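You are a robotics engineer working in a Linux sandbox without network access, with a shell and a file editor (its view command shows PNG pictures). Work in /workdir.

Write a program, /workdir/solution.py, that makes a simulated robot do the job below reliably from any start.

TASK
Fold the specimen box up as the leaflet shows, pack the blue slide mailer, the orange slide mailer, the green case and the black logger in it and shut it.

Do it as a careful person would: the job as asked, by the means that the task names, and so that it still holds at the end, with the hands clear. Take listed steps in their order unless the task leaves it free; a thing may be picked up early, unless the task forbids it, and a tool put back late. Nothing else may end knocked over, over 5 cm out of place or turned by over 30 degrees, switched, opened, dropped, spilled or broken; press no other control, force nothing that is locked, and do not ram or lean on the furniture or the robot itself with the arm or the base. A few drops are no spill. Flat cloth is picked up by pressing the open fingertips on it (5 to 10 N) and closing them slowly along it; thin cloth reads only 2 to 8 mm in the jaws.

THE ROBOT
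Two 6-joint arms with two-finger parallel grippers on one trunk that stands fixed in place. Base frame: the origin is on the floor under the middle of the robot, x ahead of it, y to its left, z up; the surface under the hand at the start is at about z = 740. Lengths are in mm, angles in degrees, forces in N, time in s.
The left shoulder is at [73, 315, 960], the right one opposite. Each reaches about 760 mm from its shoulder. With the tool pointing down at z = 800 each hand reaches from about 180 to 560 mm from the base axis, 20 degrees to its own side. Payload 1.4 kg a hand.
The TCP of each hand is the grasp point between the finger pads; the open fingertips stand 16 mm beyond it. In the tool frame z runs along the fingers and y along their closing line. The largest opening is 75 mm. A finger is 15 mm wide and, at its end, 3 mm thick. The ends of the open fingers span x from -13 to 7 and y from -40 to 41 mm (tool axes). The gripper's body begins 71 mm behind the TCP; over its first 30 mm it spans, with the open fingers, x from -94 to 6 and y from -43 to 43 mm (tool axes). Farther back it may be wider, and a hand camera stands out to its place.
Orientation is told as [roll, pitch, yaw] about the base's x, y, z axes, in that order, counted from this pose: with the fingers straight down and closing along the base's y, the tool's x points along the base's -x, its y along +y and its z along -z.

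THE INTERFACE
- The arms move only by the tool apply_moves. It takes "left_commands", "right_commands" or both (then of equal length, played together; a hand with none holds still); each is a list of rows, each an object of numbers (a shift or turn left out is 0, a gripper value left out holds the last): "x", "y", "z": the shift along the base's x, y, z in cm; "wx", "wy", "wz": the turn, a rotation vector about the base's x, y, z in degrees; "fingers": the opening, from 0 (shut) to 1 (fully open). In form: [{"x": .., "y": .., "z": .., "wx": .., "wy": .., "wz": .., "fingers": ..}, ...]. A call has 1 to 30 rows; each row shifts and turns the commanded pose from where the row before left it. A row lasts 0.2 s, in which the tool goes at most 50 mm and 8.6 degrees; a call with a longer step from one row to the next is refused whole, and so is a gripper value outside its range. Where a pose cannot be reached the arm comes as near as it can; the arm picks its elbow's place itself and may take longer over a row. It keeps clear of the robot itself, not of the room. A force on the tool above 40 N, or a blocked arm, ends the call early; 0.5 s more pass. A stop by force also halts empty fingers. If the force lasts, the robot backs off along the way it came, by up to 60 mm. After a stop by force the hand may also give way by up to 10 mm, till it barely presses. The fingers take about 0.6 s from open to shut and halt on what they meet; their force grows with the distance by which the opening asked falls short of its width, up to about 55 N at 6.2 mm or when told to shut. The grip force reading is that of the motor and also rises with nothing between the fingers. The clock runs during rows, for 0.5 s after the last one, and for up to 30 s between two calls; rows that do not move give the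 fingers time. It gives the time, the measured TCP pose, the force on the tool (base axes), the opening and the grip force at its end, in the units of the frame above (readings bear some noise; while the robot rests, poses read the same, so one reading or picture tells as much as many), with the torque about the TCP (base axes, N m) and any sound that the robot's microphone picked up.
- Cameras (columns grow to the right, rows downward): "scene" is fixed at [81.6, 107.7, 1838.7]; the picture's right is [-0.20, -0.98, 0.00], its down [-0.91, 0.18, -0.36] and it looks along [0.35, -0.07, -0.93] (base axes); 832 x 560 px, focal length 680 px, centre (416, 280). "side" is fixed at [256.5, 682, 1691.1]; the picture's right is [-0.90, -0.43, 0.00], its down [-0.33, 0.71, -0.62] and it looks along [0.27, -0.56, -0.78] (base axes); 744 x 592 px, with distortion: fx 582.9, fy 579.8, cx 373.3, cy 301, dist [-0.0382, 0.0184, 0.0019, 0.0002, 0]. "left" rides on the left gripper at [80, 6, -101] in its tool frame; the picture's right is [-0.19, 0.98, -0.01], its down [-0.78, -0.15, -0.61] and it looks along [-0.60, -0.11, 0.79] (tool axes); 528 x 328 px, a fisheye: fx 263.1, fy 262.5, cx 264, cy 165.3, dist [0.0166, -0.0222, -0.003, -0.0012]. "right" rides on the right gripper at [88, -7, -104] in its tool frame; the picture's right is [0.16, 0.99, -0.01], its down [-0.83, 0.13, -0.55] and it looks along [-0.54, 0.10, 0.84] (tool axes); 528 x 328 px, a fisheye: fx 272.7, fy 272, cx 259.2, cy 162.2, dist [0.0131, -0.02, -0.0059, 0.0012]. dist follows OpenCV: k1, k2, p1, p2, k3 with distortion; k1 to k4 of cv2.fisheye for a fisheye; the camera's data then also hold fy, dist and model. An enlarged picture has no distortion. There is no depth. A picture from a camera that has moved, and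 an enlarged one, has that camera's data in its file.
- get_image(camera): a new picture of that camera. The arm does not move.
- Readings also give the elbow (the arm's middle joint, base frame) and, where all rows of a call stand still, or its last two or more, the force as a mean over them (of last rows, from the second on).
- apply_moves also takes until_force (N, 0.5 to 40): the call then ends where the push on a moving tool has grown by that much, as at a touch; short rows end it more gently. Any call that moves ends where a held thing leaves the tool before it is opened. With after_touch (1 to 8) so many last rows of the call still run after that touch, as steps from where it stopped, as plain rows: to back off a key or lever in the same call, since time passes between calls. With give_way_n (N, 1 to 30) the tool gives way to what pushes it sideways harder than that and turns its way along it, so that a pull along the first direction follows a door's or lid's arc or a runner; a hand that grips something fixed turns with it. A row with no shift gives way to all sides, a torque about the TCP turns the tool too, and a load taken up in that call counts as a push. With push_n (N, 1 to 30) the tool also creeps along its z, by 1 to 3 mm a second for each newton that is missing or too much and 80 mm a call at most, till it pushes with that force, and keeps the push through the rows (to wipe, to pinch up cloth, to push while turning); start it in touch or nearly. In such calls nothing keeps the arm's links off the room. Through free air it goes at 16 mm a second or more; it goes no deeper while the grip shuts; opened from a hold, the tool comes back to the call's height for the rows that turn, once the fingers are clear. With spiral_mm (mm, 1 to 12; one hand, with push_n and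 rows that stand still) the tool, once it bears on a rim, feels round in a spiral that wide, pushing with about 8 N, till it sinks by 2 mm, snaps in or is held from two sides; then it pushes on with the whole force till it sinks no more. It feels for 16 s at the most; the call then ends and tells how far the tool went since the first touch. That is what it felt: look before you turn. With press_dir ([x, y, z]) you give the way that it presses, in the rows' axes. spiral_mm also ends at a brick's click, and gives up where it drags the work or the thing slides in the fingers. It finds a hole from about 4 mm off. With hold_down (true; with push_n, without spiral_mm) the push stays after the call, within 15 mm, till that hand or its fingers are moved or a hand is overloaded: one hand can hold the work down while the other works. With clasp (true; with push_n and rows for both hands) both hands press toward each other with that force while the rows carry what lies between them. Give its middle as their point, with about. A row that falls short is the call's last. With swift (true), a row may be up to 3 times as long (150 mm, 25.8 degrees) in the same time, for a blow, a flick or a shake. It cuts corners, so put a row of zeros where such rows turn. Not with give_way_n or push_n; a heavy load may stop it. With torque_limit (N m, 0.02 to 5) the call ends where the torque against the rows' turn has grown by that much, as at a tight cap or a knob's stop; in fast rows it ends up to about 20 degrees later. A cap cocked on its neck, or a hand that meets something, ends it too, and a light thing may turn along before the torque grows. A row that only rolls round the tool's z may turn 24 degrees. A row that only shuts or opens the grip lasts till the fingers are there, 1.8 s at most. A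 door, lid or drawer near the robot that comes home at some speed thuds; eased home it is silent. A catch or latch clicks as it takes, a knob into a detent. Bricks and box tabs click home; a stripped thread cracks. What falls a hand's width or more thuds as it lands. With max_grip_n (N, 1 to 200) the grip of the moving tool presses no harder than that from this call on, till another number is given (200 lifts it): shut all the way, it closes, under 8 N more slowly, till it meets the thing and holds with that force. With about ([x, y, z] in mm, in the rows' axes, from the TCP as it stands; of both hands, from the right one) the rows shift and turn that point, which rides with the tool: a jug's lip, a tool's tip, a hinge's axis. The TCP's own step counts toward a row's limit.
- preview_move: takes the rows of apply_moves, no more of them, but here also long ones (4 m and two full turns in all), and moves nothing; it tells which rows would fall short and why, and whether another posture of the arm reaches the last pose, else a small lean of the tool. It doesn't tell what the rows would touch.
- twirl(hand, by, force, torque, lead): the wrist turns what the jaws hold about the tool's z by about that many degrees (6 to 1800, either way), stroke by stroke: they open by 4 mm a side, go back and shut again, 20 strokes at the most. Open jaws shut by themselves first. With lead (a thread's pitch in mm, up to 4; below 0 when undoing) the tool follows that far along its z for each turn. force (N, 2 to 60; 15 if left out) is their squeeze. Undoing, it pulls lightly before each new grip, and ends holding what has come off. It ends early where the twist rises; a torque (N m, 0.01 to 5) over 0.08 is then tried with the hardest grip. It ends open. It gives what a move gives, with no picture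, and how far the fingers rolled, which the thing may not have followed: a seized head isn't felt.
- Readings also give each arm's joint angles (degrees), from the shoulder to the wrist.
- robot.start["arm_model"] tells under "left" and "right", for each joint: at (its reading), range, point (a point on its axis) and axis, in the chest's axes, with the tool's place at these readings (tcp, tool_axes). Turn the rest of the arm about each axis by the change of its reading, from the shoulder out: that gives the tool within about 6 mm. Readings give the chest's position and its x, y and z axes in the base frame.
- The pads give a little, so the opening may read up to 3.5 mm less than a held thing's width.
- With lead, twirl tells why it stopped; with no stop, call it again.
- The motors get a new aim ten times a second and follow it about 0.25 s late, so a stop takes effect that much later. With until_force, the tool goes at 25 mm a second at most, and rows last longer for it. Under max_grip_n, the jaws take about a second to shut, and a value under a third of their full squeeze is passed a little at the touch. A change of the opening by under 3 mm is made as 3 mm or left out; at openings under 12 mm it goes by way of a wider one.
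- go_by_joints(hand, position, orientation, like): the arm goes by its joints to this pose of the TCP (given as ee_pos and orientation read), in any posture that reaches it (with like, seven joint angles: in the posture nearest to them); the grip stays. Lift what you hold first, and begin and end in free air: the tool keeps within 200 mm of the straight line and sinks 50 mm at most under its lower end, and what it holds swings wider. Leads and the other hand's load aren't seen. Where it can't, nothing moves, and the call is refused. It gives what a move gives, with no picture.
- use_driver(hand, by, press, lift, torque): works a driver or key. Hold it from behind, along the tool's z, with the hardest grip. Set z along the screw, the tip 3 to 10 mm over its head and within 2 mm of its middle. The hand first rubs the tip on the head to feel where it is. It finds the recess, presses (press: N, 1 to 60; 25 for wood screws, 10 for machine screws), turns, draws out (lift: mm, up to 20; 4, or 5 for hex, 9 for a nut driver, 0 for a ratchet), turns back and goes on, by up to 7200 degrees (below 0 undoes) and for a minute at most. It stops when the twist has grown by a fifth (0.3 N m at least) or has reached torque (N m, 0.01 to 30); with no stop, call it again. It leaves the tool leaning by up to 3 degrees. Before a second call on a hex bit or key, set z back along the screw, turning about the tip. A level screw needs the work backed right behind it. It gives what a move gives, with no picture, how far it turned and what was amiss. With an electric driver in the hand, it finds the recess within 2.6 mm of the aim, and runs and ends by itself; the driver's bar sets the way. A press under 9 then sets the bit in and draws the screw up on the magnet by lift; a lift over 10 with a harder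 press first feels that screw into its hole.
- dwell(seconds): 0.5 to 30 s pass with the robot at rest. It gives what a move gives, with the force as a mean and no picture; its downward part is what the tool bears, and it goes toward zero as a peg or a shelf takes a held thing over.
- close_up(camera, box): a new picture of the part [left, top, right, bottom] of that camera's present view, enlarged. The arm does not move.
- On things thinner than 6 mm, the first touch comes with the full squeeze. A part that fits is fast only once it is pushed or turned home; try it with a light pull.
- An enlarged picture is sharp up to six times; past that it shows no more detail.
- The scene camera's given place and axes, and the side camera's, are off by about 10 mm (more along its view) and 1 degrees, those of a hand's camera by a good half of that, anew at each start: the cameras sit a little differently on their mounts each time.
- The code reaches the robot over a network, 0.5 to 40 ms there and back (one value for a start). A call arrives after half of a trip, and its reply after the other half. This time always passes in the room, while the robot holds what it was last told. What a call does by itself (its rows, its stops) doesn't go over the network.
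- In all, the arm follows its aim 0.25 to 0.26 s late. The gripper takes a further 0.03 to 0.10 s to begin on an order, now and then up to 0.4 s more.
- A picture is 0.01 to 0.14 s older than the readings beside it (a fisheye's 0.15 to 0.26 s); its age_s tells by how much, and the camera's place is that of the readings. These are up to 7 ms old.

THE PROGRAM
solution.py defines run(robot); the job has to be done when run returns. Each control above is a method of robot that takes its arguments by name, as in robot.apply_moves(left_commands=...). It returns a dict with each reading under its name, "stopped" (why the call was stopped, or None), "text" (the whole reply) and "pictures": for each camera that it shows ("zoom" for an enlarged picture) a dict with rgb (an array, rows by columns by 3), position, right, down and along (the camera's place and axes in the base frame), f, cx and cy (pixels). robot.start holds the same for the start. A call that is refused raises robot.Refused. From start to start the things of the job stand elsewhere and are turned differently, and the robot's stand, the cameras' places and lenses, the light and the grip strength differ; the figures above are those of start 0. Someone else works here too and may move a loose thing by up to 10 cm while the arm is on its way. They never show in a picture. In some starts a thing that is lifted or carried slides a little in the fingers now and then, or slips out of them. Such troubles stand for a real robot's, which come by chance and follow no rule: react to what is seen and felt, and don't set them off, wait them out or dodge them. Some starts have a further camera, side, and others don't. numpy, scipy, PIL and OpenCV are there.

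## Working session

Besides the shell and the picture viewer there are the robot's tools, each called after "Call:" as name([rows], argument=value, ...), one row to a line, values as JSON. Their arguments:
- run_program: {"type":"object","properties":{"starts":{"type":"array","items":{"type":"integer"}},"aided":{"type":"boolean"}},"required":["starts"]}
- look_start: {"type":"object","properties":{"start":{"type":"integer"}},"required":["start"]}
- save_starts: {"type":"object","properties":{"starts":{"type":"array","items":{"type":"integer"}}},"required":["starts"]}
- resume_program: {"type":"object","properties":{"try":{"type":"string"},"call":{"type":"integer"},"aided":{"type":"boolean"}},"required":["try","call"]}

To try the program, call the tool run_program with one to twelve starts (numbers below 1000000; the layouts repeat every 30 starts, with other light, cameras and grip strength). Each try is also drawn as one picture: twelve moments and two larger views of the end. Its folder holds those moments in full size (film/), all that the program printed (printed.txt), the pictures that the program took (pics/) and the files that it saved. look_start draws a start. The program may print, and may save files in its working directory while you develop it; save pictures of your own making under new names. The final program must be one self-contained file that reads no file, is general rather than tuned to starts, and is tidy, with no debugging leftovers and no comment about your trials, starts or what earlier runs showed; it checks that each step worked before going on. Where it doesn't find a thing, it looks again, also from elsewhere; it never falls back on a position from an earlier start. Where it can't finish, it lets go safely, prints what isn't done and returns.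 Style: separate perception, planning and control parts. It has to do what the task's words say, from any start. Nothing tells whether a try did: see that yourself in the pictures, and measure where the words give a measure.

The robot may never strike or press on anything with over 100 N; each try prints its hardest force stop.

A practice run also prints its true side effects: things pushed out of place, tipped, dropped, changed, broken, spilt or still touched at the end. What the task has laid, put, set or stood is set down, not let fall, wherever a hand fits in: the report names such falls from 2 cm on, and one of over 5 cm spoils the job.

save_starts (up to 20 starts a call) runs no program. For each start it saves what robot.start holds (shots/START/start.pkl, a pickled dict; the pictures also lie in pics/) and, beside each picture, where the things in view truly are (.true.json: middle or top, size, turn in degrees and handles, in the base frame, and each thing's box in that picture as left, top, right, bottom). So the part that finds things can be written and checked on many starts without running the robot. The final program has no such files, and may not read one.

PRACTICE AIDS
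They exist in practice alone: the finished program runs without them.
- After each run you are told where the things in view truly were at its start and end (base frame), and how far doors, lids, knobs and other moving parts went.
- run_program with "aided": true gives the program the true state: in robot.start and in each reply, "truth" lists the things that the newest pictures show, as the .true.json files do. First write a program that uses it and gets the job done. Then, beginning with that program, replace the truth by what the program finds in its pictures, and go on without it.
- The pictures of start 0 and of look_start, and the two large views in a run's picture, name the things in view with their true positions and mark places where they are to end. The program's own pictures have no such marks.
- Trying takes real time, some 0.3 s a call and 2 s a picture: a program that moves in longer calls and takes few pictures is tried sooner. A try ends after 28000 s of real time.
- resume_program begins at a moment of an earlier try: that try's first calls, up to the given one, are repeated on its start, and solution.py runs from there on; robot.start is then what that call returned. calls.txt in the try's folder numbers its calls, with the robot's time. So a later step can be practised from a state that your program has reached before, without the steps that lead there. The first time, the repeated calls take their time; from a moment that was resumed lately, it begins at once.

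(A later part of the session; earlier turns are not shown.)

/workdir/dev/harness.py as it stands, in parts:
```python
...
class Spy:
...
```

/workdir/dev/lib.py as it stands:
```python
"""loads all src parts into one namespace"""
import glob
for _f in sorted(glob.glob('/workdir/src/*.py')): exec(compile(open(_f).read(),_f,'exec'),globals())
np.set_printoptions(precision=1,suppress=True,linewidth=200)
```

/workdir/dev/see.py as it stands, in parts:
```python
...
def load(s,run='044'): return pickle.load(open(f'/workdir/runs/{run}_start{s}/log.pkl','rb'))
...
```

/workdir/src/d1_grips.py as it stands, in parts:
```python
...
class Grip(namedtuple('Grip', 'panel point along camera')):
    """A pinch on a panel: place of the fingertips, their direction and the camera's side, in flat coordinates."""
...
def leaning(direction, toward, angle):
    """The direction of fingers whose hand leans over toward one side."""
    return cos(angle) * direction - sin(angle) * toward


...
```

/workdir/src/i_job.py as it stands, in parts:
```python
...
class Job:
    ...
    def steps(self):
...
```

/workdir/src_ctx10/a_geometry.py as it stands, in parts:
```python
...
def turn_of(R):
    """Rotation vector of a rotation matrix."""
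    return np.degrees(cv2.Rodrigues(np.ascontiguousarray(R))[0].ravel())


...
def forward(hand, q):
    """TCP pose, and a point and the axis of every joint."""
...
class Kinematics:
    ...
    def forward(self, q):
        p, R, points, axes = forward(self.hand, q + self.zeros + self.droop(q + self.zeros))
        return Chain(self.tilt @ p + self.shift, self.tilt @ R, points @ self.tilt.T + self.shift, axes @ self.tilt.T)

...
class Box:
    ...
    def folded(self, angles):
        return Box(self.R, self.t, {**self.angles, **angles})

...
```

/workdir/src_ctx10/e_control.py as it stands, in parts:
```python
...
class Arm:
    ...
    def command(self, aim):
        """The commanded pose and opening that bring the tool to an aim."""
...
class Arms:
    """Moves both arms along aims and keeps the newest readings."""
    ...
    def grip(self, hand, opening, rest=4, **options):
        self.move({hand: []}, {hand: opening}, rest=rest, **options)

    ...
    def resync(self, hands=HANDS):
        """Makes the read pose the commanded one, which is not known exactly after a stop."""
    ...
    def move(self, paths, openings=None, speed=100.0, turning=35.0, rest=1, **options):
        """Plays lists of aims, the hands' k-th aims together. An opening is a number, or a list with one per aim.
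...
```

```bash
cd /workdir; grep -n -B1 -A75 '^JOINT_LOW\|^ELBOW_CRANK' src/a_geometry.py | sed -n 1,175p | cut -d- -f2- | cut -c1-170
```

```text
UPPER_ARM, FOREARM, WRIST_LINK, ELBOW_CRANK = 264.0, 252.2, 74.0, 13.76
148, -88, 2, -88, 2, -118.0])
JOINT_HIGH = np.array([173, 118, 175, 88, 178, 118.0])
JOINT_STIFFNESS = np.array([80, 80, 80, 10, 10, 10.0])      # N m / rad
FULL_OPENING = 75.0


class Trouble(Exception):
    """A step of the job did not work."""


def vec(*values):
    return np.array(values, float)


def unit(v):
    return np.asarray(v, float) / np.linalg.norm(v)


def cross(a, b):
    return np.array([a[1] * b[2] - a[2] * b[1], a[2] * b[0] - a[0] * b[2], a[0] * b[1] - a[1] * b[0]])


def sin(degrees):
    return np.sin(np.radians(degrees))


def cos(degrees):
    return np.cos(np.radians(degrees))


def heading(v):
    return np.degrees(np.arctan2(v[1], v[0]))


def wrap(degrees):
    return (degrees + 180) % 360 - 180


def rot(turn):
    """Rotation matrix of a rotation vector."""
    return cv2.Rodrigues(np.radians(np.asarray(turn, float)))[0]


def turn_of(R):
    """Rotation vector of a rotation matrix."""
    return np.degrees(cv2.Rodrigues(np.ascontiguousarray(R))[0].ravel())


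def grid(*ranges):
    """All combinations of values, each given by its largest size and its step."""
    axes = [np.arange(-int(most / step), int(most / step) + 1) * step for most, step in ranges]
    return np.stack(np.meshgrid(*axes, indexing='ij'), -1).reshape(-1, len(axes)).astype(float)


def steps(start, end, step):
    """Values after `start` up to `end`, about `step` apart."""
    return np.linspace(start, end, max(1, int(np.ceil(abs(end - start) / step))) + 1)[1:]


class Block(namedtuple('Block', 'middle half R')):
    """A thing that is near enough to a cuboid."""

    def skin(self):
        return self.middle + (grid((1, 0.5), (1, 1), (1, 1)) * self.half) @ self.R.T

    def distances(self, points):
        beyond = np.abs((points - self.middle) @ self.R) - self.half
        return np.linalg.norm(np.maximum(beyond, 0), axis=-1) + np.minimum(beyond.max(-1), 0)

    def gap(self, other):
        return min(self.distances(other.skin()).min(), other.distances(self.skin()).min())

    def way_to(self, other):
        """The shift and the least level turn that lay this block on another."""
        return other.middle - self.middle, wrap(2 * (heading(other.R[:, 0]) - heading(self.R[:, 0]))) / 2
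```

```bash
cd /workdir; sed -n '/^def forward/,/^def compliance/p' src/a_geometry.py | cut -c1-170; python3 - <<'E'
import pickle,glob
s=pickle.load(open(sorted(glob.glob('/workdir/shots/*/start.pkl'))[0],'rb'))
for j in s['arm_model']['left']['joints'] if 'joints' in s['arm_model']['left'] else []: print(j)
E
```

```text
def forward(hand, q):
    """TCP pose, and a point and the axis of every joint."""
    s = SIDE[hand]
    out = vec(cos(q[0]), -s * sin(q[0]), 0)
    across = cross(W, out)

    def toward(pitch):
        return sin(pitch) * out + cos(pitch) * W

    pitch = q[1] + q[2] + q[3]
    root = shoulder(hand) + 20 * out
    elbow = root + UPPER_ARM * toward(q[1])
    cuff = elbow + FOREARM * toward(q[1] + q[2] - ELBOW_CRANK)
    wrist = cuff + WRIST_LINK * toward(pitch)
    z = sin(q[4]) * toward(pitch) - s * cos(q[4]) * across
    swing = toward(pitch - 90)
    x = -cos(q[5]) * swing + s * sin(q[5]) * cross(z, swing)
    R = np.stack([x, cross(z, x), z], 1)
    points = np.array([shoulder(hand), root, elbow, cuff, wrist, wrist])
    axes = np.array([-s * W, across, across, across, s * swing, -s * z])
    return Chain(wrist - R @ WRIST, R, points, axes)


class Aim(namedtuple('Aim', 'p R force torque')):
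    """Where a tool truly is to be, and the force and torque (about the TCP) that it is to exert."""

    @staticmethod
    def of(point, R, at=TIP, force=(0, 0, 0)):
        """The tool's point `at` lies at `point` and exerts `force`."""
        force = np.asarray(force, float)
        return Aim(point - R @ at, R, force, cross(R @ at, force))

    def point(self, at=TIP):
        return self.p + self.R @ at

    def shifted(self, shift):
        return self._replace(p=self.p + shift)

    def backed(self, distance):
        return self.pushing((0, 0, 0)).shifted(-distance * self.R[:, 2])

    def pushing(self, force, at=TIP):
        return Aim.of(self.point(at), self.R, at, force)

    def blend(self, other, k):
        R = rot(k * turn_of(other.R @ self.R.T)) @ self.R
        return Aim(self.p + k * (other.p - self.p), R, self.force + k * (other.force - self.force),
                   self.torque + k * (other.torque - self.torque))


def load_deflection(chain, aim):
    """How far the soft joints must be commanded past their place to exert the aim's load."""
    moments = np.cross(chain.p - chain.points, aim.force) + aim.torque
    return np.degrees((moments * chain.axes).sum(1) / 1000 / JOINT_STIFFNESS)


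def compliance(chain):
34:Roll failure analysis: with sides at 80 the front wall passes between them and levers ears in. Need sides >=86 (pinch to 146deg; ears bend back ~2.7deg/deg past 133; near wall needs blank yawed +20). Ridge crease folds first, inner stays ~14 until ridge is 
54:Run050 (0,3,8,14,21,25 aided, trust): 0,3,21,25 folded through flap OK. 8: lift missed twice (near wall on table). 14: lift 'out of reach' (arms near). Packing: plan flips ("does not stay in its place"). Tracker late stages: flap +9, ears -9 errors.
```

```bash
cd /workdir; cat dev/dry.py | cut -c1-260; cat dev/dryall dev/sum; cat dev/warn.py; python3 - <<'E'
import pickle,glob
s=pickle.load(open(sorted(glob.glob('/workdir/shots/*/start.pkl'))[0],'rb'))
print(str(s['arm_model']['left'])[:1200])
E
```

```text
"""offline run of the whole job with faked perception: code errors, reach, clearances.  python3 dry.py START [seed] [until]"""
import harness, lib, inspect, time
from harness import *
S=pickle.load(open('/workdir/pics/survey.pkl','rb')); O=pickle.load(open('/workdir/pics/starts.pkl','rb'))
def boxblend(a,b,k):
    if a is b: return a
    w=turn_of(b.R@a.R.T); R=rot(w)
    if np.linalg.norm(w)<3: t=a.t+k*(b.t-a.t)
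    else:
        ax=unit(w); d=b.t-R@a.t; dp=d-ax*(ax@d); c=np.linalg.lstsq(np.eye(3)-R,dp,rcond=1e-6)[0]; t=c+rot(k*w)@(a.t-c)+k*ax*(ax@d)
    return Box(rot(k*w)@a.R,t,{n:a.angles[n]+k*(b.angles[n]-a.angles[n]) for n in PANELS})
CN=['upper','elbow','fore','cuff','j5','j5b','cyl','body','body','stalk','cam']+['fing','fing','crank']*2
def pair(P):
    k=np.linspace(0,1,9)[:,None]; A,B=[p.ends[:,None,0]+(p.ends[:,None,1]-p.ends[:,None,0])*k for p in (P['left'],P['right'])]
    d=np.linalg.norm(A[:,None,:,None]-B[None,:,None,:],axis=-1).min((2,3))-CAPSULE_RADIUS[:,None]-CAPSULE_RADIUS
    i,j=np.unravel_index(d.argmin(),d.shape); return CN[i]+'/'+CN[j]

class Fake:
    class Refused(Exception): pass
    def __init__(s,n): s.start=pickle.load(open(f'/workdir/shots/{n}/start.pkl','rb')); s.clock=0
    def __getattr__(s,name):
        def f(**k):
            s.clock+=k.get('seconds',0)+.2*len(k.get('left_commands') or k.get('right_commands') or [])+.5*(name=='apply_moves'); P=s.start['pictures']
            pics={'get_image':P,'close_up':{'zoom':P.get(k.get('camera'))}}.get(name,{})
            return {**s.start,'clock':s.clock,'stopped':None,'text':'','pictures':pics}
        return f
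class T: cq={}; trace=[]; frames=[]; boxes=None; check=True
def frame_of(*names):
    f=sys._getframe()
    while f and f.f_code.co_name not in names: f=f.f_back
    return f
def width(s,h):
    f=frame_of('transfer')
    return f.f_locals['plan'].width if f and s.arm[h].opening==0 else max(s.arm[h].opening,2)
def commands(s,aims):
    out=real_commands(s,aims); T.cq.update({h:inverse(h,c.p,c.R)[0] for h,c in out.items()}); snap(s); return out
def snap(s): T.trace.append({h:(a.q,a.opening,T.cq.get(h,a.q)) for h,a in s.arm.items()})
def move(s,paths,*a,**k):
    flush(); T.before=T.job.room.box; f=frame_of('carry'); T.boxes=f and f.f_locals['boxes']; T.hands=list(paths); s.clicks+=not(os.environ.get('NOCLICK') and T.job.room.box.angles['ridge'] in(0,90) and not getattr(T,'sprung',0)); T.sprung=getattr(T,'sprung',0
    names=[]; f=sys._getframe(1)
    while len(names)<3:
        if f.f_code.co_name not in('move','grip','<lambda>'): names.append(f'{f.f_code.co_name}:{f.f_lineno}')
        f=f.f_back
    T.tag='<'.join(names); real_move(s,paths,*a,**k); snap(s)
def flush():
    Tr=T.trace; T.trace=[]
    if not Tr or not T.check or T.tag.startswith('travel'): return
    m={}; job=T.job; room=job.room
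    def low(k,v,x=''):
        if v<m.get(k,(1e9,))[0]: m[k]=(v,x)
    for i,t in enumerate(Tr):
        if i%2 and i<len(Tr)-1: continue
        k=min(1,(i+1)/max(1,len(Tr)-1)); b=T.boxes[max(0,int(round(k*len(T.boxes)))-1)] if T.boxes else boxblend(T.before,room.box,k)
        P={h:Posture(job.arms.arm[h].model.forward(q),o) for h,(q,o,_) in t.items()}; C={h:Posture(forward(h,c),o) for h,(q,o,c) in t.items()}; N={h:Posture(forward(h,q),o) for h,(q,o,c) in t.items()}
        for nm,Q in(('CC',C),('CN',dict(left=C['left'],right=N['right'])),('NC',dict(left=N['left'],right=C['right']))):
            g=Q['left'].gap_to_arm(Q['right'])-int(os.environ.get('GAP',0)); low(nm,g,pair(Q) if g<0 else '')
        for h in T.hands: low(h[0]+' Cplate',C[h].gap_to(PLATE,False)-14)
        g=P['left'].gap_to_arm(P['right'])-20; low('arms',g,pair(P) if g<0 else '')
        for h in T.hands:
            q=t[h][0]; mo=job.arms.arm[h].model; low(h[0]+' reach',mo.inverse(mo.aim(q))[1]-T.reach,tidy(str(q.round()))); low(h[0]+' plate',P[h].gap_to(PLATE,False)-20)
            c,r=P[h].balls(True); low(h[0]+' table',(c[:,2]-r)[r>0].min()-room.table-5)
            for n in PANELS: low(f'{h[0]} {n}',(b.block(n).distances(c)-r)[r>0].min())
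            for n,B in room.blocks.items():
                if n=='leaflet' or not T.tag.startswith(('transfer','set_down','pull','lift_off')): low(f'{h[0]} {n}',(B.distances(c)-r).min())
        for n,B in room.blocks.items():
            if n not in job.packer.packed and not frame_of('pack'): low(f'box {n}',b.distances(B.skin()).min()-3)
    bad={k:v for k,v in m.items() if v[0]<0}
    T.frames.append((T.tag,{h:(P[h],) for h in P},room.box))
    if bad: print('  !',len(T.frames)-1,T.tag,'|',', '.join(f'{k} {v[0]:.0f} {v[1]}' for k,v in bad.items()))
def ready(job):
    s=T.start; room=job.room; b=Box(*O[s]['tb']); room.table=b.t[2]-1.5; room.edge=S[s]['edge']; l=Block(*S[s]['leaflet']); R=l.R@rot(25*V); T.job=job
    room.blocks['leaflet']=Block(l.middle-l.R@(l.half*(1,0,1))+R@(l.half*(1,0,1)),l.half,R)
    for n,t in {**O.get(s*31+30,O[s])['items'],**O[s]['items']}.items(): room.blocks[n]=Block(vec(*t['centre'][:2],room.table+t['size'][2]/2),vec(*t['size'])/2,rot(t['yaw']*W))
    for k,n in enumerate(ITEM_SIZES): room.blocks.setdefault(n,Block(vec(420,480+70*k,room.table+9),ITEM_SIZES[n]/2,np.eye(3)))
    room.box=Box(b.R*vec(np.sign(b.R[1,1]),1,1),b.t); job.eyes.bare=vec(450,80,room.table)+grid((250,15),(560,15),(0,1))
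    rng=np.random.default_rng(T.seed)
    for h in HANDS: job.arms.arm[h].remodel(Kinematics(h,Kinematics.DOUBTS*rng.normal(size=18)*bool(T.seed)))
    if os.environ.get('MODELS'):
        old=restore(pickle.load(open(glob.glob('/workdir/runs/'+os.environ['MODELS']+'/hist.pkl')[0],'rb'))[0]['blob'],Spy(Fake(s))); D.gauge=None
        for h in HANDS: job.arms.arm[h].remodel(old.arms.arm[h].model)
    job.hands.park(*HANDS,wide=True); job.folder=Folder(job.hands)
real_commands,real_move=Arms._commands,Arms.move
Arms._commands,Arms.move,Arms.width,Arms.where,Arms.resync=commands,move,width,lambda s,h:s.aim(h).pushing(0*W),lambda *a:None
Arms.postures=lambda s:[a.posture() for a in s.arm.values()]
Job.get_ready=ready
lib.track=lambda box,views,doubts,*a,**k:Fit(box,views,None,None,None); lib.merit=lambda f:0; harness.agreement=lib.agreement=lambda *a:(100,1.0)
lib.spot_in_tray=lambda *a:(None,0); lib.find_item=lambda view,table,name,*a:T.job.room.blocks.get(name); Eyes.table_colour=lambda *a:1
VIEWS={}
Eyes.take=lambda s,c,p=None:s.told[c]; Eyes.unmasked=lambda s,c,v:v; harness.pack_view=lambda v:None; harness.dump=lambda j:b''
def dry(start,seed=0,until=99,check=True,reach=6):
    T.start,T.seed,T.trace,T.frames,T.check,T.reach=start,seed,[],[],check,reach if not seed else 1; os.makedirs(f'/tmp/dry{os.getpid()}',exist_ok=True); os.chdir(f'/tmp/dry{os.getpid()}'); out=sys.stdout
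    go(Fake(start),until); flush(); sys.stdout=out; L=open('out.txt').read().split('\n')
    print(f'# {start}/{seed} {T.job.arms.reply["clock"]:.0f}s'); print('\n'.join(l[:230] for l in L if l and not l.startswith(('[','== ')) or 'DONE' in l))
def draw(frames,path='/workdir/pics/m.png',cols=4,S=0.62):
    ims=[]
    for tag,t,b in frames:
        im=np.full((660,430,3),255,np.uint8)
        for k,f in enumerate((lambda P:np.stack([215-P[...,1]*S,330-(P[...,0]-130)*S],-1),lambda P:np.stack([215-P[...,1]*S,650-(P[...,2]-730)*S],-1))):
            for h,col in(('left',(200,120,0)),('right',(0,120,220))):
                P=t[h][0]; ov=im.copy()
                for e,r in list(zip(P.ends,CAPSULE_RADIUS))[2:FINGERS_FROM]: a,c=f(e).astype(int); cv2.line(ov,tuple(a),tuple(c),col,int(2*r*S))
                for g in np.split(P.fingers,2): cv2.fillConvexPoly(ov,cv2.convexHull(f(g).astype(np.int32)),(40,40,40))
                im=cv2.addWeighted(im,.6,ov,.4,0)
            for n,p in PANELS.items(): cv2.polylines(im,[f(b.point(np.c_[p.outline,np.zeros(len(p.outline))],n)).astype(np.int32)],True,(0,130,0),1,cv2.LINE_AA)
        cv2.line(im,(0,311),(430,311),(0,0,255),1); cv2.putText(im,tag,(4,12),0,.45,(0,0,0)); ims.append(im)
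    while len(ims)%cols: ims.append(0*im+255)
    cv2.imwrite(path,np.vstack([np.hstack(ims[i:i+cols]) for i in range(0,len(ims),cols)]))
if __name__=='__main__': dry(*map(int,sys.argv[1:]))
#!/bin/bash
# dryall SEED UNTIL starts...
cd /workdir/dev; s=$1; u=$2; shift 2; mkdir -p /tmp/dry; rm -f /tmp/dry/*.txt
printf "%s\n" ${@:-$(seq 0 29)} | OMP_NUM_THREADS=1 OPENBLAS_NUM_THREADS=1 xargs -P2 -I{} sh -c "python3 dry.py {} \$(( $s>0 ? $s*100+{} : 0 )) $u > /tmp/dry/{}.txt 2>&1"
#!/bin/bash
cd /tmp/dry; for f in $(ls -v *.txt); do grep -v '^  !' $f | grep -v '^ *~*\^*~*$' | grep -v '^  File\|^Traceback\|^    ' | uniq -c | cut -c7-170 | sed 's/^1 //' | tr '\n' ';'; echo; done
"""worst clearance warnings over /tmp/dry"""
import glob,re,collections,sys
W=collections.defaultdict(dict)
for f in glob.glob('/tmp/dry/*.txt'):
    s=int(f.split('/')[-1][:-4])
    for l in open(f):
        if l.startswith('  !'):
            tag,rest=l.split('|'); tag=tag.split()[2]
            for it in rest.split(', '):
                m=re.match(r'\s*(?:[lr] )?([A-Za-z ]+?) (-?\d+) ?(.*)',it); k=(tag,m[1]+(' '+m[3].strip() if '/' in m[3] else '')); W[k][s]=min(W[k].get(s,0),int(m[2]))
for k,v in sorted(W.items()):
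    if min(v.values())<=int(sys.argv[1]) and not re.search(sys.argv[2] if len(sys.argv)>2 else '^$',k[0]+' '+k[1]): print(*k,len(v),' '.join(f'{s}:{x}' for s,x in sorted(v.items(),key=lambda t:t[1])[:5]))
{'at': [-50.87, 23.88, 0.0, 82.15, 73.43, 90.35, -50.68], 'range': [[-148.0, 173.0], [-88.0, 118.0], [0.0, 0.0], [2.0, 175.0], [-88.0, 88.0], [2.0, 178.0], [-118.0, 118.0]], 'point': [[60.0, 300.0, -40.9], [72.6, 315.5, 0.0], [72.6, 315.5, 0.0], [140.1, 398.4, 241.4], [299.1, 593.9, 231.4], [324.5, 625.1, 157.7], [299.6, 594.9, 122.1]], 'axis': [[0.0, 0.0, -1.0], [-0.7757, 0.6311, 0.0], [0.0, 0.0, 0.0], [-0.7757, 0.6311, 0.0], [-0.7757, 0.6311, 0.0], [0.631, 0.7757, 0.0092], [-0.0011, -0.011, 0.9999]], 'slides': [False, False, False, False, False, False, False], 'tcp': [255.7, 596.2, -9.0], 'tool_axes': [[-1.0, -0.0034, -0.0012], [-0.0034, 0.9999, 0.011], [0.0011, 0.011, -0.9999]]}
```

```bash
cd /workdir; cat > solution.py <<'E'
import sys; sys.path.insert(0,'/workdir/dev')
from harness import *
def run(robot):
    arms=Arms(robot); arms.resync(['left']); h='left'; q0=arms.arm[h].q.copy(); print(q0.round(1))
    for j,vals in ((3,(85,86,87,88,89,90,91,92,94)),(5,(114,116,118,120,121,122,124))):
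        for v in vals:
            q=q0.copy(); q[j]=v; p,R=forward(h,q)[:2]; p0,R0=arms.arm[h].sent
            row=dict(zip(('x','y','z','wx','wy','wz'),map(float,(*(p-p0)/10,*turn_of(R@R0.T)))))
            print(j,v,robot.preview_move(left_commands=[row])['text'][:170].replace('\n',' '))
E
```

```text
(no output)
```

Call:
resume_program(try="057_start975", call=331)

```text
start 975: the program ran to its end; ended at 742 s after 17 calls; force stops 0; side effects: referral is still touched; picture: runs/059_start975/film.png
truly, at the start (base frame, mm): specimen box middle [526.0, 132.0, 745.0], turned 150.0 degrees; blue slide mailer middle [642.0, 377.0, 752.0], turned 156.0 degrees; specimen box inside top [525.0, 131.0, 746.0], turned 150.0 degrees; orange slide mailer middle [480.0, 414.0, 752.0], turned 92.0 degrees; green case middle [639.0, -274.0, 752.0], turned 55.0 degrees; black logger middle [349.0, 258.0, 752.0], turned 149.0 degrees; specimen box right lid wing middle [328.0, 1.0, 745.0], turned to 0.0 degrees (shut 90.0, open 0.0); specimen box lid flap middle [374.0, -134.0, 745.0], turned to 0.0 degrees (shut 90.0, open 0.0); specimen box lid middle [422.0, -49.0, 745.0], turned to 0.0 degrees (shut 90.0, open 0.0); specimen box right back ear middle [371.0, 98.0, 745.0], turned to 0.0 degrees (shut 90.0, open 0.0); specimen box back wall middle [472.0, 39.0, 745.0], turned to -0.0 degrees (shut 90.0, open 0.0); specimen box right side middle [424.0, 191.0, 745.0], turned to 0.0 degrees (shut 90.0, open 0.0); specimen box right front ear middle [477.0, 284.0, 745.0], turned to -0.0 degrees (shut 90.0, open 0.0); specimen box left lid wing middle [513.0, -105.0, 745.0], turned to 0.0 degrees (shut 90.0, open 0.0); specimen box left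 back ear middle [574.0, -18.0, 745.0], turned to 0.0 degrees (shut 90.0, open 0.0); specimen box front wall middle [579.0, 226.0, 745.0], turned to -0.0 degrees (shut 90.0, open 0.0)
truly, at the end (base frame, mm): specimen box middle [391.0, -1.0, 745.0], turned -180.0 degrees; blue slide mailer middle [642.0, 377.0, 752.0], turned 156.0 degrees; specimen box inside top [391.0, -3.0, 746.0], turned -180.0 degrees; orange slide mailer middle [480.0, 414.0, 752.0], turned 92.0 degrees; green case middle [639.0, -274.0, 752.0], turned 55.0 degrees; black logger middle [381.0, 364.0, 752.0], turned -169.0 degrees; specimen box wall top middle [391.0, 77.0, 797.0], turned to 78.1 degrees (shut 90.0, open 0.0); specimen box back wall middle [391.0, -108.0, 745.0], turned to 0.4 degrees (shut 90.0, open 0.0); specimen box inner wall middle [391.0, 74.0, 772.0], turned to 100.9 degrees (shut 90.0, open 0.0); specimen box front wall middle [391.0, 81.0, 771.0], turned to 89.6 degrees (shut 90.0, open 0.0); specimen box right back ear middle [328.0, -79.0, 771.0], turned to 90.1 degrees (shut 90.0, open 0.0); specimen box left back ear middle [454.0, -80.0, 771.0], turned to 89.0 degrees (shut 90.0, open 0.0); specimen box right front ear middle [328.0, 77.0, 771.0], turned to 89.6 degrees (shut 90.0, open 0.0); specimen box left side middle [483.0, -1.0, 771.0], turned to 89.3 degrees (shut 90.0, open 0.0); specimen box lid middle [391.0, -210.0, 745.0], turned to -0.5 degrees (shut 90.0, open 0.0); specimen box right side middle [299.0, -1.0, 771.0], turned to 89.3 degrees (shut 90.0, open 0.0)
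truly, parts that move: specimen box right lid wing turns from 90 (shut) to 0 (open) degrees: 0 at the start, 0 to 0 on the way, 0 at the end; specimen box lid flap turns from 90 (shut) to 0 (open) degrees: 0 at the start, 0 to 0 on the way, 0 at the end; specimen box lid turns from 90 (shut) to 0 (open) degrees: 0 at the start, -0.5 to 0 on the way, -0.5 at the end; specimen box right back ear turns from 90 (shut) to 0 (open) degrees: 0 at the start, 0 to 90.1 on the way, 90.1 at the end; specimen box back wall turns from 90 (shut) to 0 (open) degrees: -0 at the start, -0 to 0.4 on the way, 0.4 at the end; specimen box right side turns from 90 (shut) to 0 (open) degrees: 0 at the start, 0 to 89.3 on the way, 89.3 at the end; specimen box right front ear turns from 90 (shut) to 0 (open) degrees: -0 at the start, -0 to 89.6 on the way, 89.6 at the end; specimen box left lid wing turns from 90 (shut) to 0 (open) degrees: 0 at the start, 0 to 0 on the way, 0 at the end
[ 37.   61.3  51.6  82.1 104.4  37.8]
3 85 every row is in reach
3 86 every row is in reach
3 87 every row is in reach
3 88 every row is in reach
3 89 every row is in reach
3 90 left hand would fall short: row 1 (row 1: joint 4 at its end (1 is at the shoulder); short by 6.0 mm and 2.0 degrees; no clear posture reaches the last pose from here; it
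3 91 left hand would fall short: row 1 (row 1: joint 4 at its end (1 is at the shoulder); short by 9.0 mm and 3.0 degrees; no clear posture reaches the last pose from here; it
3 92 left hand would fall short: row 1 (row 1: joint 4 at its end (1 is at the shoulder); short by 15.0 mm and 4.0 degrees; no clear posture reaches the last pose from here; i
3 94 left hand would fall short: row 1 (row 1: joint 4 at its end (1 is at the shoulder); short by 25.0 mm and 6.0 degrees; no clear posture reaches the last pose from here; i
5 114 every row is in reach
5 116 every row is in reach
5 118 every row is in reach
5 120 every row is in reach
5 121 left hand would fall short: row 1 (row 1: joint 6 at its end (1 is at the shoulder); short by 2.0 mm and 3.0 degrees; no clear posture reaches the last pose from here; it
5 122 left hand would fall short: row 1 (row 1: joint 6 at its end (1 is at the shoulder); short by 3.0 mm and 4.0 degrees; no clear posture reaches the last pose from here; it
5 124 left hand would fall short: row 1 (row 1: joint 6 at its end (1 is at the shoulder); short by 4.0 mm and 6.0 degrees; no clear posture reaches the last pose from here; it
```

```bash
cd /workdir; cat > solution.py <<'E'
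import sys; sys.path.insert(0,'/workdir/dev')
from harness import *
def short(r): return ' '.join(l for l in r['text'].split('\n') if not l.startswith(('right','chest','left_elb','left_ft','left_contact','left joints')))
def run(robot):
    print(short(robot.start))
    print(robot.preview_move(left_commands=[{}])['text'][:200])
    print(short(robot.apply_moves(left_commands=[{'x':0},{'x':0}])))
    print(short(robot.apply_moves(left_commands=[{'fingers':17/75}])))
    print(short(robot.apply_moves(left_commands=[{'x':0},{'x':0}])))
E
sed -n '/^class Grip/,/^def wall_grip/p' src/d1_grips.py
```

```text
class Grip(namedtuple('Grip', 'panel point along camera')):
    """A pinch on a panel: place of the fingertips, their direction and the camera's side, in flat coordinates."""

    def on(self, box, force=(0, 0, 0)):
        return box.aim(self.point, self.along, self.camera, self.panel).pushing(force)


def leaning(direction, toward, angle):
    """The direction of fingers whose hand leans over toward one side."""
    return cos(angle) * direction - sin(angle) * toward


def wall_grip(name, end, lean, v=0.0, depth=29.0):
```

Call:
resume_program(try="057_start975", call=330)

```text
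start 975: the program ran to its end; ended at 744 s after 4 calls; force stops 0; side effects: referral is still touched; picture: runs/060_start975/film.png
truly, at the start (base frame, mm): specimen box middle [526.0, 132.0, 745.0], turned 150.0 degrees; blue slide mailer middle [642.0, 377.0, 752.0], turned 156.0 degrees; specimen box inside top [525.0, 131.0, 746.0], turned 150.0 degrees; orange slide mailer middle [480.0, 414.0, 752.0], turned 92.0 degrees; green case middle [639.0, -274.0, 752.0], turned 55.0 degrees; black logger middle [349.0, 258.0, 752.0], turned 149.0 degrees; specimen box right lid wing middle [328.0, 1.0, 745.0], turned to 0.0 degrees (shut 90.0, open 0.0); specimen box lid flap middle [374.0, -134.0, 745.0], turned to 0.0 degrees (shut 90.0, open 0.0); specimen box lid middle [422.0, -49.0, 745.0], turned to 0.0 degrees (shut 90.0, open 0.0); specimen box right back ear middle [371.0, 98.0, 745.0], turned to 0.0 degrees (shut 90.0, open 0.0); specimen box back wall middle [472.0, 39.0, 745.0], turned to -0.0 degrees (shut 90.0, open 0.0); specimen box right side middle [424.0, 191.0, 745.0], turned to 0.0 degrees (shut 90.0, open 0.0); specimen box right front ear middle [477.0, 284.0, 745.0], turned to -0.0 degrees (shut 90.0, open 0.0); specimen box left lid wing middle [513.0, -105.0, 745.0], turned to 0.0 degrees (shut 90.0, open 0.0); specimen box left back ear middle [574.0, -18.0, 745.0], turned to 0.0 degrees (shut 90.0, open 0.0); specimen box front wall middle [579.0, 226.0, 745.0], turned to -0.0 degrees (shut 90.0, open 0.0)
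truly, at the end (base frame, mm): specimen box middle [391.0, -1.0, 745.0], turned -180.0 degrees; blue slide mailer middle [642.0, 377.0, 752.0], turned 156.0 degrees; specimen box inside top [391.0, -3.0, 746.0], turned -180.0 degrees; orange slide mailer middle [480.0, 414.0, 752.0], turned 92.0 degrees; green case middle [639.0, -274.0, 752.0], turned 55.0 degrees; black logger middle [381.0, 364.0, 752.0], turned -169.0 degrees; specimen box wall top middle [391.0, 77.0, 797.0], turned to 78.3 degrees (shut 90.0, open 0.0); specimen box back wall middle [391.0, -108.0, 745.0], turned to 0.4 degrees (shut 90.0, open 0.0); specimen box inner wall middle [391.0, 74.0, 772.0], turned to 100.8 degrees (shut 90.0, open 0.0); specimen box front wall middle [391.0, 81.0, 771.0], turned to 89.6 degrees (shut 90.0, open 0.0); specimen box right back ear middle [328.0, -79.0, 771.0], turned to 90.1 degrees (shut 90.0, open 0.0); specimen box left back ear middle [454.0, -80.0, 771.0], turned to 89.0 degrees (shut 90.0, open 0.0); specimen box left front ear middle [453.0, 77.0, 771.0], turned to 89.6 degrees (shut 90.0, open 0.0); specimen box right front ear middle [328.0, 77.0, 771.0], turned to 89.6 degrees (shut 90.0, open 0.0); specimen box left side middle [483.0, -1.0, 771.0], turned to 89.3 degrees (shut 90.0, open 0.0); specimen box lid middle [391.0, -210.0, 745.0], turned to -0.6 degrees (shut 90.0, open 0.0)
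truly, parts that move: specimen box right lid wing turns from 90 (shut) to 0 (open) degrees: 0 at the start, 0 to 0.1 on the way, 0.1 at the end; specimen box lid flap turns from 90 (shut) to 0 (open) degrees: 0 at the start, 0 to 0.4 on the way, 0.4 at the end; specimen box lid turns from 90 (shut) to 0 (open) degrees: 0 at the start, -1.9 to 10.8 on the way, -0.6 at the end; specimen box right back ear turns from 90 (shut) to 0 (open) degrees: 0 at the start, -27.8 to 158 on the way, 90.1 at the end; specimen box back wall turns from 90 (shut) to 0 (open) degrees: -0 at the start, -14.4 to 22.8 on the way, 0.4 at the end; specimen box right side turns from 90 (shut) to 0 (open) degrees: 0 at the start, -1.1 to 147.6 on the way, 89.3 at the end; specimen box right front ear turns from 90 (shut) to 0 (open) degrees: -0 at the start, -27.8 to 156.7 on the way, 89.6 at the end; specimen box left lid wing turns from 90 (shut) to 0 (open) degrees: 0 at the start, 0 to 1.4 on the way, 1.2 at the end
clock: 739.9 left_ee_pos: [392.1, 70.5, 808.6] left_orientation: [21.8, 2.9, -0.6] left_mean force: [-0.57, 4.43, 8.71] left_grip_width: 12.8 left_grasp_force: 53.3 left_joint angles: [37.3, 62.5, 0.0, 52.7, 80.4, 105.7, 38.3]
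every row is in reach
clock: 740.8 left_ee_pos: [392.1, 70.5, 808.6] left_orientation: [21.8, 2.9, -0.6] left_mean force: [-0.63, 3.47, 7.1] left_grip_width: 12.8 left_grasp_force: 52.8 left_joint angles: [37.3, 62.5, 0.0, 52.7, 80.4, 105.7, 38.3]
clock: 742.7 left_ee_pos: [391.7, 68.9, 821.8] left_orientation: [20.4, 3.3, -0.5] left_mean force: [-0.75, 1.01, 0.88] left_grip_width: 16.6 left_grasp_force: 0.1 left_joint angles: [37.0, 61.3, 0.0, 51.7, 82.1, 104.4, 37.9] left hand out of reach, approached as far as the arm can: row 1 (row 1: the arm can't take that pose from this posture; short by 0.0 mm and 3.0 degrees)
clock: 743.6 left_ee_pos: [391.7, 68.9, 821.8] left_orientation: [20.4, 3.3, -0.5] left_mean force: [-0.43, 0.19, 0.3] left_grip_width: 16.6 left_grasp_force: 0.0 left_joint angles: [37.0, 61.3, 0.0, 51.7, 82.1, 104.4, 37.9]
```

```bash
cd /workdir; cut -c1-170 runs/056_start934/out.txt | tail -22; cat dev/e054.py | cut -c1-220; awk '$1>=305 && $1<=318' runs/057_start976/calls.txt | tr '\n' ';'
```

```text
== 5 raise the back wall and the lid: call 354 (0s real)
[357|738s|p1] x: back=0 lid=0 |l e[-3 -3 0] F[-2 2 0] g30
start ridge 79.1 inner 100 front 89.5 tilt 0 lean 0 tip [-2 -75 23] F[0 0 0] g29.6 0.0
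(36, 35, 8, 22) ridge 83.8 inner 96.7 front 90.5 tilt 0 lean 19 tip [3 -68 35] F[0 1 6] g12.8 31.8
   [364] ['stopped in row 6 (left hand): the held thing left the tool; the commanded pose is now the measured one']
 open ridge 83.9 inner 95.3 front 89.5 tilt 0 lean 0 tip [0 -80 34] F[1 0 -1] g16.8 0.0
(36, 100, 8, 22) ridge 89.9 inner 90.6 front 90.5 tilt 1 lean 17 tip [3 -60 34] F[0 1 7] g12.8 50.2
   [379] ['stopped in row 6 (left hand): the held thing left the tool; the commanded pose is now the measured one']
 open ridge 88 inner 91.2 front 89.4 tilt 0 lean 0 tip [-1 -80 35] F[1 -1 0] g16.8 0.0
(31, 100, 8, 22) ridge 92.3 inner 88.3 front 90.5 tilt 2 lean 16 tip [3 -58 33] F[-1 2 7] g12.8 49.8
   [394] ['stopped in row 6 (left hand): the held thing left the tool; the commanded pose is now the measured one']
 open ridge 90 inner 89.3 front 89.4 tilt 0 lean 0 tip [0 -80 29] F[1 0 0] g16.8 0.0
(42, 100, 8, 22) ridge 82.7 inner 97.8 front 90.5 tilt 0 lean 19 tip [3 -66 39] F[0 1 6] g11.6 50.0
 open ridge 82.2 inner 96.9 front 89.5 tilt 0 lean 0 tip [-1 -79 41] F[0 -1 0] g16.8 0.1
(36, 100, 5, 22) ridge 92.7 inner 87.8 front 90.5 tilt 3 lean 17 tip [3 -65 43] F[-1 2 6] g11.9 50.1
   [421] ['stopped in row 5 (left hand): the held thing left the tool; the commanded pose is now the measured one']
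 open ridge 90.2 inner 89 front 89.4 tilt 0 lean 0 tip [-1 -80 34] F[0 0 0] g16.8 0.0
(36, 100, 6, 27) ridge 92.6 inner 88 front 90.5 tilt 3 lean 23 tip [2 -66 41] F[-2 2 7] g13.9 49.8
   [436] ['stopped in row 6 (left hand): the held thing left the tool; the commanded pose is now the measured one']
 open ridge 90.4 inner 88.8 front 89.4 tilt 0 lean 0 tip [0 -80 34] F[0 1 0] g16.8 0.0
from harness import *
def test(robot,run,combos):
    go(robot,until=5,resume=(run,5)); job=D.job; f=job.folder; arms,hands,hand=job.arms,job.hands,f.front; box=job.room.box; spy=arms.robot
    def say(tag):
        arms.wait(.5); A=true_angles(spy,box); tb,tilt=true_pose(spy,box); w=arms.where(hand); z=w.R[:,2]@box.R
        print(tidy(f"{tag} ridge {A.get('ridge')} inner {A.get('inner')} front {A.get('front')} tilt {tilt} lean {np.degrees(np.arctan2(-z[1],-z[2])):.0f} tip {box.local(w.point()).round()} F{arms.force(hand).round()} g{
    try:
        hands.travel(hand,FRONT_GRIP.on(box).backed(45),30); arms.move({hand:[FRONT_GRIP.on(box)]}); job.eyes.note('x'); say('start')
        for h,N,down,lean in combos:
            grip=FRONT_GRIP._replace(point=vec(0,-81.55-h,3.4))
            arms.move({hand:[grip.on(box)]}); arms.grip(hand,0,rest=7,max_grip_n=N)
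            arms.move({hand:[grip._replace(along=leaning(V,W,k*lean)).on(box,-down*k*W) for k in (1/3,2/3,1)]},turning=20,rest=3)
            if N<200: say(f'{h,N,down,lean}')
            if N==200: arms.move({hand:[grip.on(box)]}); arms.grip(hand,17,rest=3); continue
            arms.grip(hand,17,rest=2); arms.move({hand:[arms.aim(hand).pushing(0*W),grip.on(box)]}); say('   open')
    except Exception: traceback.print_exc(limit=-3,file=sys.stdout)
305 690.5 s apply_moves;306 690.5 s close_up;307 693.7 s apply_moves;308 696.5 s apply_moves;309 698.0 s apply_moves;310 704.0 s apply_moves;311 705.0 s apply_moves;312 706.4 s apply_moves;313 707.9 s apply_moves;314 709.3 s apply_moves;315 711.7 s apply_moves;316 712.5 s go_by_joints;317 713.2 s go_by_joints;318 714.3 s apply_moves;
```

```bash
cd /workdir; awk '$1>=318 && $1<=372 {printf "%s %.1f %s;", $1, $2-p, substr($4,1,2)} {p=$2}' runs/057_start976/calls.txt; cat > solution.py <<'E'
import sys; sys.path.insert(0,'/workdir/dev')
from harness import *
def run(robot):
    def say(tag,r):
        T={t['name'].replace('specimen box ',''):t for t in robot.get_image(camera='scene')['truth']}
        print(tag,r['left_ee_pos'],r['left_orientation'],r['left_contact_force'],r['left_ft_torque'],r['left_grip_width'],r['stopped'],'reach' in r['text'],T['wall top']['now'],T['specimen box']['tilt'])
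    say('start',robot.start)
    arms=Arms(robot); arms.resync(['left']); say('relaxed',arms.reply)
    say('open',robot.apply_moves(left_commands=[{'fingers':17/75}]))
    say('still',robot.apply_moves(left_commands=[{'x':0},{'x':0}]))
E
```

```text
318 1.1 ap;319 1.0 ap;320 1.7 ap;321 3.0 ap;322 1.3 ap;323 0.9 ap;324 2.4 ap;325 2.3 ap;326 1.6 ap;327 1.3 ap;328 1.0 ap;329 2.1 ap;330 2.3 ap;331 0.9 ap;332 0.7 go;333 0.8 go;334 0.9 ap;335 1.3 ap;336 1.5 ap;337 1.5 ap;338 1.6 ap;339 3.0 ap;340 4.8 ap;341 0.0 cl;342 0.1 cl;343 0.0 cl;344 4.9 ap;345 0.0 cl;346 3.3 ap;347 3.1 ap;348 1.8 ap;349 1.3 ap;350 1.0 ap;351 0.9 ap;352 0.9 ap;353 1.0 ap;354 2.1 ap;355 1.0 ap;356 1.5 ap;357 2.9 ap;358 1.4 ap;359 0.9 ap;360 2.4 ap;361 2.3 ap;362 1.5 ap;363 1.4 ap;364 0.9 ap;365 2.2 ap;366 2.3 ap;367 0.9 ap;368 1.9 ap;369 0.8 go;370 0.7 go;371 1.2 ap;372 0.9 ap;
```

Call:
resume_program(try="057_start975", call=330, aided=true)

```text
start 975: the program ran to its end; ended at 743 s after 7 calls; force stops 0; side effects: referral is still touched; picture: runs/061_start975/film.png
truly, at the start (base frame, mm): specimen box middle [526.0, 132.0, 745.0], turned 150.0 degrees; blue slide mailer middle [642.0, 377.0, 752.0], turned 156.0 degrees; specimen box inside top [525.0, 131.0, 746.0], turned 150.0 degrees; orange slide mailer middle [480.0, 414.0, 752.0], turned 92.0 degrees; green case middle [639.0, -274.0, 752.0], turned 55.0 degrees; black logger middle [349.0, 258.0, 752.0], turned 149.0 degrees; specimen box right lid wing middle [328.0, 1.0, 745.0], turned to 0.0 degrees (shut 90.0, open 0.0); specimen box lid flap middle [374.0, -134.0, 745.0], turned to 0.0 degrees (shut 90.0, open 0.0); specimen box lid middle [422.0, -49.0, 745.0], turned to 0.0 degrees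 (shut 90.0, open 0.0); specimen box right back ear middle [371.0, 98.0, 745.0], turned to 0.0 degrees (shut 90.0, open 0.0); specimen box back wall middle [472.0, 39.0, 745.0], turned to -0.0 degrees (shut 90.0, open 0.0); specimen box right side middle [424.0, 191.0, 745.0], turned to 0.0 degrees (shut 90.0, open 0.0); specimen box right front ear middle [477.0, 284.0, 745.0], turned to -0.0 degrees (shut 90.0, open 0.0); specimen box left lid wing middle [513.0, -105.0, 745.0], turned to 0.0 degrees (shut 90.0, open 0.0); specimen box left back ear middle [574.0, -18.0, 745.0], turned to 0.0 degrees (shut 90.0, open 0.0); specimen box front wall middle [579.0, 226.0, 745.0], turned to -0.0 degrees (shut 90.0, open 0.0)
truly, at the end (base frame, mm): specimen box middle [391.0, -1.0, 745.0], turned -180.0 degrees; blue slide mailer middle [642.0, 377.0, 752.0], turned 156.0 degrees; specimen box inside top [391.0, -3.0, 746.0], turned -180.0 degrees; orange slide mailer middle [480.0, 414.0, 752.0], turned 92.0 degrees; green case middle [639.0, -274.0, 752.0], turned 55.0 degrees; black logger middle [381.0, 364.0, 752.0], turned -169.0 degrees; specimen box wall top middle [391.0, 77.0, 796.0], turned to 81.1 degrees (shut 90.0, open 0.0); specimen box back wall middle [391.0, -108.0, 745.0], turned to 0.5 degrees (shut 90.0, open 0.0); specimen box inner wall middle [391.0, 74.0, 772.0], turned to 98.0 degrees (shut 90.0, open 0.0); specimen box front wall middle [391.0, 81.0, 771.0], turned to 89.5 degrees (shut 90.0, open 0.0); specimen box right back ear middle [328.0, -79.0, 771.0], turned to 90.1 degrees (shut 90.0, open 0.0); specimen box left back ear middle [454.0, -80.0, 771.0], turned to 89.0 degrees (shut 90.0, open 0.0); specimen box right front ear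 middle [328.0, 77.0, 771.0], turned to 89.6 degrees (shut 90.0, open 0.0); specimen box left side middle [483.0, -1.0, 771.0], turned to 89.3 degrees (shut 90.0, open 0.0); specimen box lid middle [391.0, -210.0, 745.0], turned to -0.6 degrees (shut 90.0, open 0.0); specimen box right side middle [299.0, -1.0, 771.0], turned to 89.3 degrees (shut 90.0, open 0.0)
truly, parts that move: specimen box right lid wing turns from 90 (shut) to 0 (open) degrees: 0 at the start, 0 to 0 on the way, 0 at the end; specimen box lid flap turns from 90 (shut) to 0 (open) degrees: 0 at the start, 0 to 0 on the way, 0 at the end; specimen box lid turns from 90 (shut) to 0 (open) degrees: 0 at the start, -0.6 to 0 on the way, -0.6 at the end; specimen box right back ear turns from 90 (shut) to 0 (open) degrees: 0 at the start, 0 to 90.1 on the way, 90.1 at the end; specimen box back wall turns from 90 (shut) to 0 (open) degrees: -0 at the start, -0 to 5.2 on the way, 0.5 at the end; specimen box right side turns from 90 (shut) to 0 (open) degrees: 0 at the start, 0 to 89.3 on the way, 89.3 at the end; specimen box right front ear turns from 90 (shut) to 0 (open) degrees: -0 at the start, -0 to 90 on the way, 89.6 at the end; specimen box left lid wing turns from 90 (shut) to 0 (open) degrees: 0 at the start, 0 to 0 on the way, 0 at the end
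start [392.1, 70.5, 808.6] [21.8, 2.9, -0.6] [-0.8, 3.9, 7.3] [-0.94, 0.04, -0.04] 12.8 None False 91.2 4
relaxed [391.8, 71.2, 814.1] [21.5, 3.2, -0.5] [1.2, 1.0, 3.3] [-0.67, -0.18, -0.03] 12.2 None False 87.9 5
open [392.3, 70.3, 818.3] [21.1, 3.2, -0.4] [0.0, 0.6, -0.1] [0.03, 0.02, 0.01] 17.2 None False 81.1 0
still [392.3, 70.3, 818.3] [21.1, 3.2, -0.4] [-0.4, -0.3, 0.6] [-0.01, 0.04, 0.06] 17.2 None False 81.1 0
```

```bash
cd /workdir; for r in 054 055; do grep -v 'held thing' runs/${r}_start934/out.txt | sed 's/inner [0-9.]* front [0-9.]* //' | cut -c1-100 | tail -24; done
```

```text
== 5 raise the back wall and the lid: call 354 (0s real)
[357|738s|p1] x: back=0 |l e[-3 -3 0] F[-3 3 0] g30
start ridge 79.1 tilt 0 lean 0 tip [-2 -75 23] F[1 0 0] g29.6 0.0
(15, 22, 10, 22) ridge 81.2 tilt 0 lean 15 tip [5 -54 10] F[-1 2 10] g16.5 22.9
 back ridge 81.1 tilt 1 lean 0 tip [-1 -81 10] F[-1 0 -1] g9 19.2
 open ridge 80.8 tilt 0 lean 0 tip [-1 -80 12] F[1 -1 -1] g15.9 0.1
(36, 22, 5, 22) ridge 84.4 tilt 0 lean 20 tip [2 -71 37] F[0 1 6] g12.8 20.3
 back ridge 84.1 tilt 0 lean 0 tip [1 -78 37] F[0 -1 3] g9 19.9
 open ridge 83.6 tilt 0 lean -1 tip [1 -78 37] F[0 0 0] g16.2 0.1
(36, 35, 8, 22) ridge 88.5 tilt 0 lean 19 tip [3 -68 36] F[0 1 7] g12.8 30.5
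 back ridge 86.6 tilt 1 lean -1 tip [3 -77 37] F[0 -1 1] g9 27.6
 open ridge 85.8 tilt 0 lean 0 tip [0 -79 35] F[0 0 0] g15.9 0.0
(36, 200, 10, 22) ridge 91.6 tilt 0 lean 16 tip [5 -57 33] F[-1 0 10] g12.5 50.0
 back ridge 73.8 tilt 1 lean 0 tip [3 -77 35] F[1 -1 0] g8.7 50.5
 open ridge 73.9 tilt 0 lean 0 tip [2 -78 36] F[0 0 0] g15.7 0.0
(36, 200, 10, 30) ridge 91.1 tilt 0 lean 24 tip [6 -61 32] F[-2 2 12] g15.1 50.2
 back ridge 73.1 tilt 1 lean 0 tip [4 -78 36] F[0 0 0] g8.7 50.0
 open ridge 73.4 tilt 0 lean 0 tip [2 -79 35] F[1 0 0] g15.7 0.1
(36, 200, 10, 30) ridge 89.4 tilt 0 lean 25 tip [5 -60 32] F[0 1 12] g15.4 49.7
 back ridge 72.1 tilt 1 lean 0 tip [3 -79 35] F[0 -1 2] g8.4 50.1
 open ridge 69.8 tilt 0 lean 0 tip [3 -79 35] F[0 -1 1] g15.4 0.0
(36, 200, 10, 22) ridge 89.6 tilt 0 lean 15 tip [4 -56 31] F[0 1 8] g12.8 50.2
 back ridge 71.8 tilt 0 lean 0 tip [2 -78 33] F[0 -1 0] g8.7 49.3
 open ridge 72.1 tilt 0 lean 0 tip [0 -80 33] F[0 0 -1] g16.5 0.1
(36, 40, 8, 22) ridge 88.4 tilt 2 lean 16 tip [4 -59 36] F[-2 2 8] g12.5 49.7
 back ridge 81 tilt 2 lean 10 tip [3 -62 37] F[1 -1 5] g10.4 45.3
 open ridge 80.6 tilt 0 lean 0 tip [0 -79 35] F[1 0 -1] g17.4 0.1
(36, 200, 10, 22) ridge 91.7 tilt 0 lean 16 tip [4 -57 33] F[0 2 7] g12.5 50.2
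 back ridge 73.7 tilt 1 lean -1 tip [3 -77 35] F[1 -1 4] g8.7 50.2
 open ridge 73.8 tilt 0 lean 0 tip [2 -79 36] F[0 -1 0] g16.5 0.0
(31, 40, 8, 22) ridge 90 tilt 1 lean 16 tip [4 -58 32] F[-1 0 8] g12.8 49.9
 back ridge 82.8 tilt 1 lean 9 tip [3 -61 33] F[1 -1 4] g10.7 45.6
 open ridge 82.3 tilt 0 lean 0 tip [0 -80 30] F[1 0 0] g16.5 0.0
(36, 200, 10, 22) ridge 93.5 tilt 0 lean 16 tip [3 -59 33] F[-1 2 10] g12.5 49.9
 back ridge 75.8 tilt 1 lean -1 tip [3 -76 35] F[0 -1 3] g8.7 49.7
 open ridge 75.9 tilt 0 lean -1 tip [0 -80 33] F[0 0 0] g16.8 0.2
(42, 40, 8, 22) ridge 90.5 tilt 0 lean 18 tip [3 -67 38] F[-1 1 7] g11.6 50.4
 back ridge 79 tilt 0 lean 12 tip [3 -70 40] F[0 -1 3] g10.4 44.3
 open ridge 78.9 tilt 0 lean 0 tip [0 -80 40] F[1 0 -1] g17.4 0.1
(36, 200, 10, 22) ridge 93 tilt 0 lean 16 tip [4 -60 33] F[-2 2 12] g12.8 49.9
 back ridge 76.1 tilt 1 lean -1 tip [3 -77 35] F[1 0 2] g8.7 50.2
 open ridge 76.1 tilt 0 lean 0 tip [0 -80 35] F[0 0 0] g16.8 0.0
(36, 100, 10, 22) ridge 93.3 tilt 0 lean 17 tip [4 -61 33] F[-1 2 10] g12.8 50.0
 back ridge 85.7 tilt 1 lean 10 tip [4 -64 37] F[1 -1 3] g10.4 50.0
 open ridge 85 tilt 0 lean 0 tip [0 -81 35] F[0 0 -1] g17.4 0.0
```

```bash
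cd /workdir; cat > solution.py <<'E'
import sys; sys.path.insert(0,'/workdir/dev')
from harness import *
def run(robot):
    def say(tag):
        r=arms.reply; T={t['name'].replace('specimen box ',''):t for t in robot.get_image(camera='scene')['truth']}
        print(tag,r['left_ee_pos'],r['left_orientation'][0],r['left_contact_force'],r['left_ft_torque'][0],r['left_grip_width'],r['left_grasp_force'],'ridge',T['wall top']['now'],T['specimen box']['tilt'])
    arms=Arms(Spy(robot)); hand='left'; arm=arms.arm[hand]; box=Box(np.diag([1.,-1,1]),vec(391,-1,745)).folded(LOCKED)
    def astride(height, lean=0, force=0):
        return Grip('front', vec(0, -81.55 - height, 3.4), leaning(V, W, lean), -U).on(box, -force * W)
    arm.opening=0; arm.sent=arm.command(astride(32,24,6))[:2]
    say('start')
    for h,down,light in((32,6,20),(32,9,20),(32,9,14),(28,9,20)):
        if down>6:
            arms.move({hand:[astride(h)]}); arms.grip(hand,0,rest=7,max_grip_n=200)
            arms.move({hand: [astride(h, k * 24, k * down) for k in steps(0, 1, 0.4)]}, turning=20, rest=3); say('leaned')
        arms.grip(hand,0,rest=5,max_grip_n=light); say('light')
        arms.move({hand:[astride(h)]}); say('back')
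        arms.grip(hand,16,rest=3); say('open')
E
```

```text
(no output)
```

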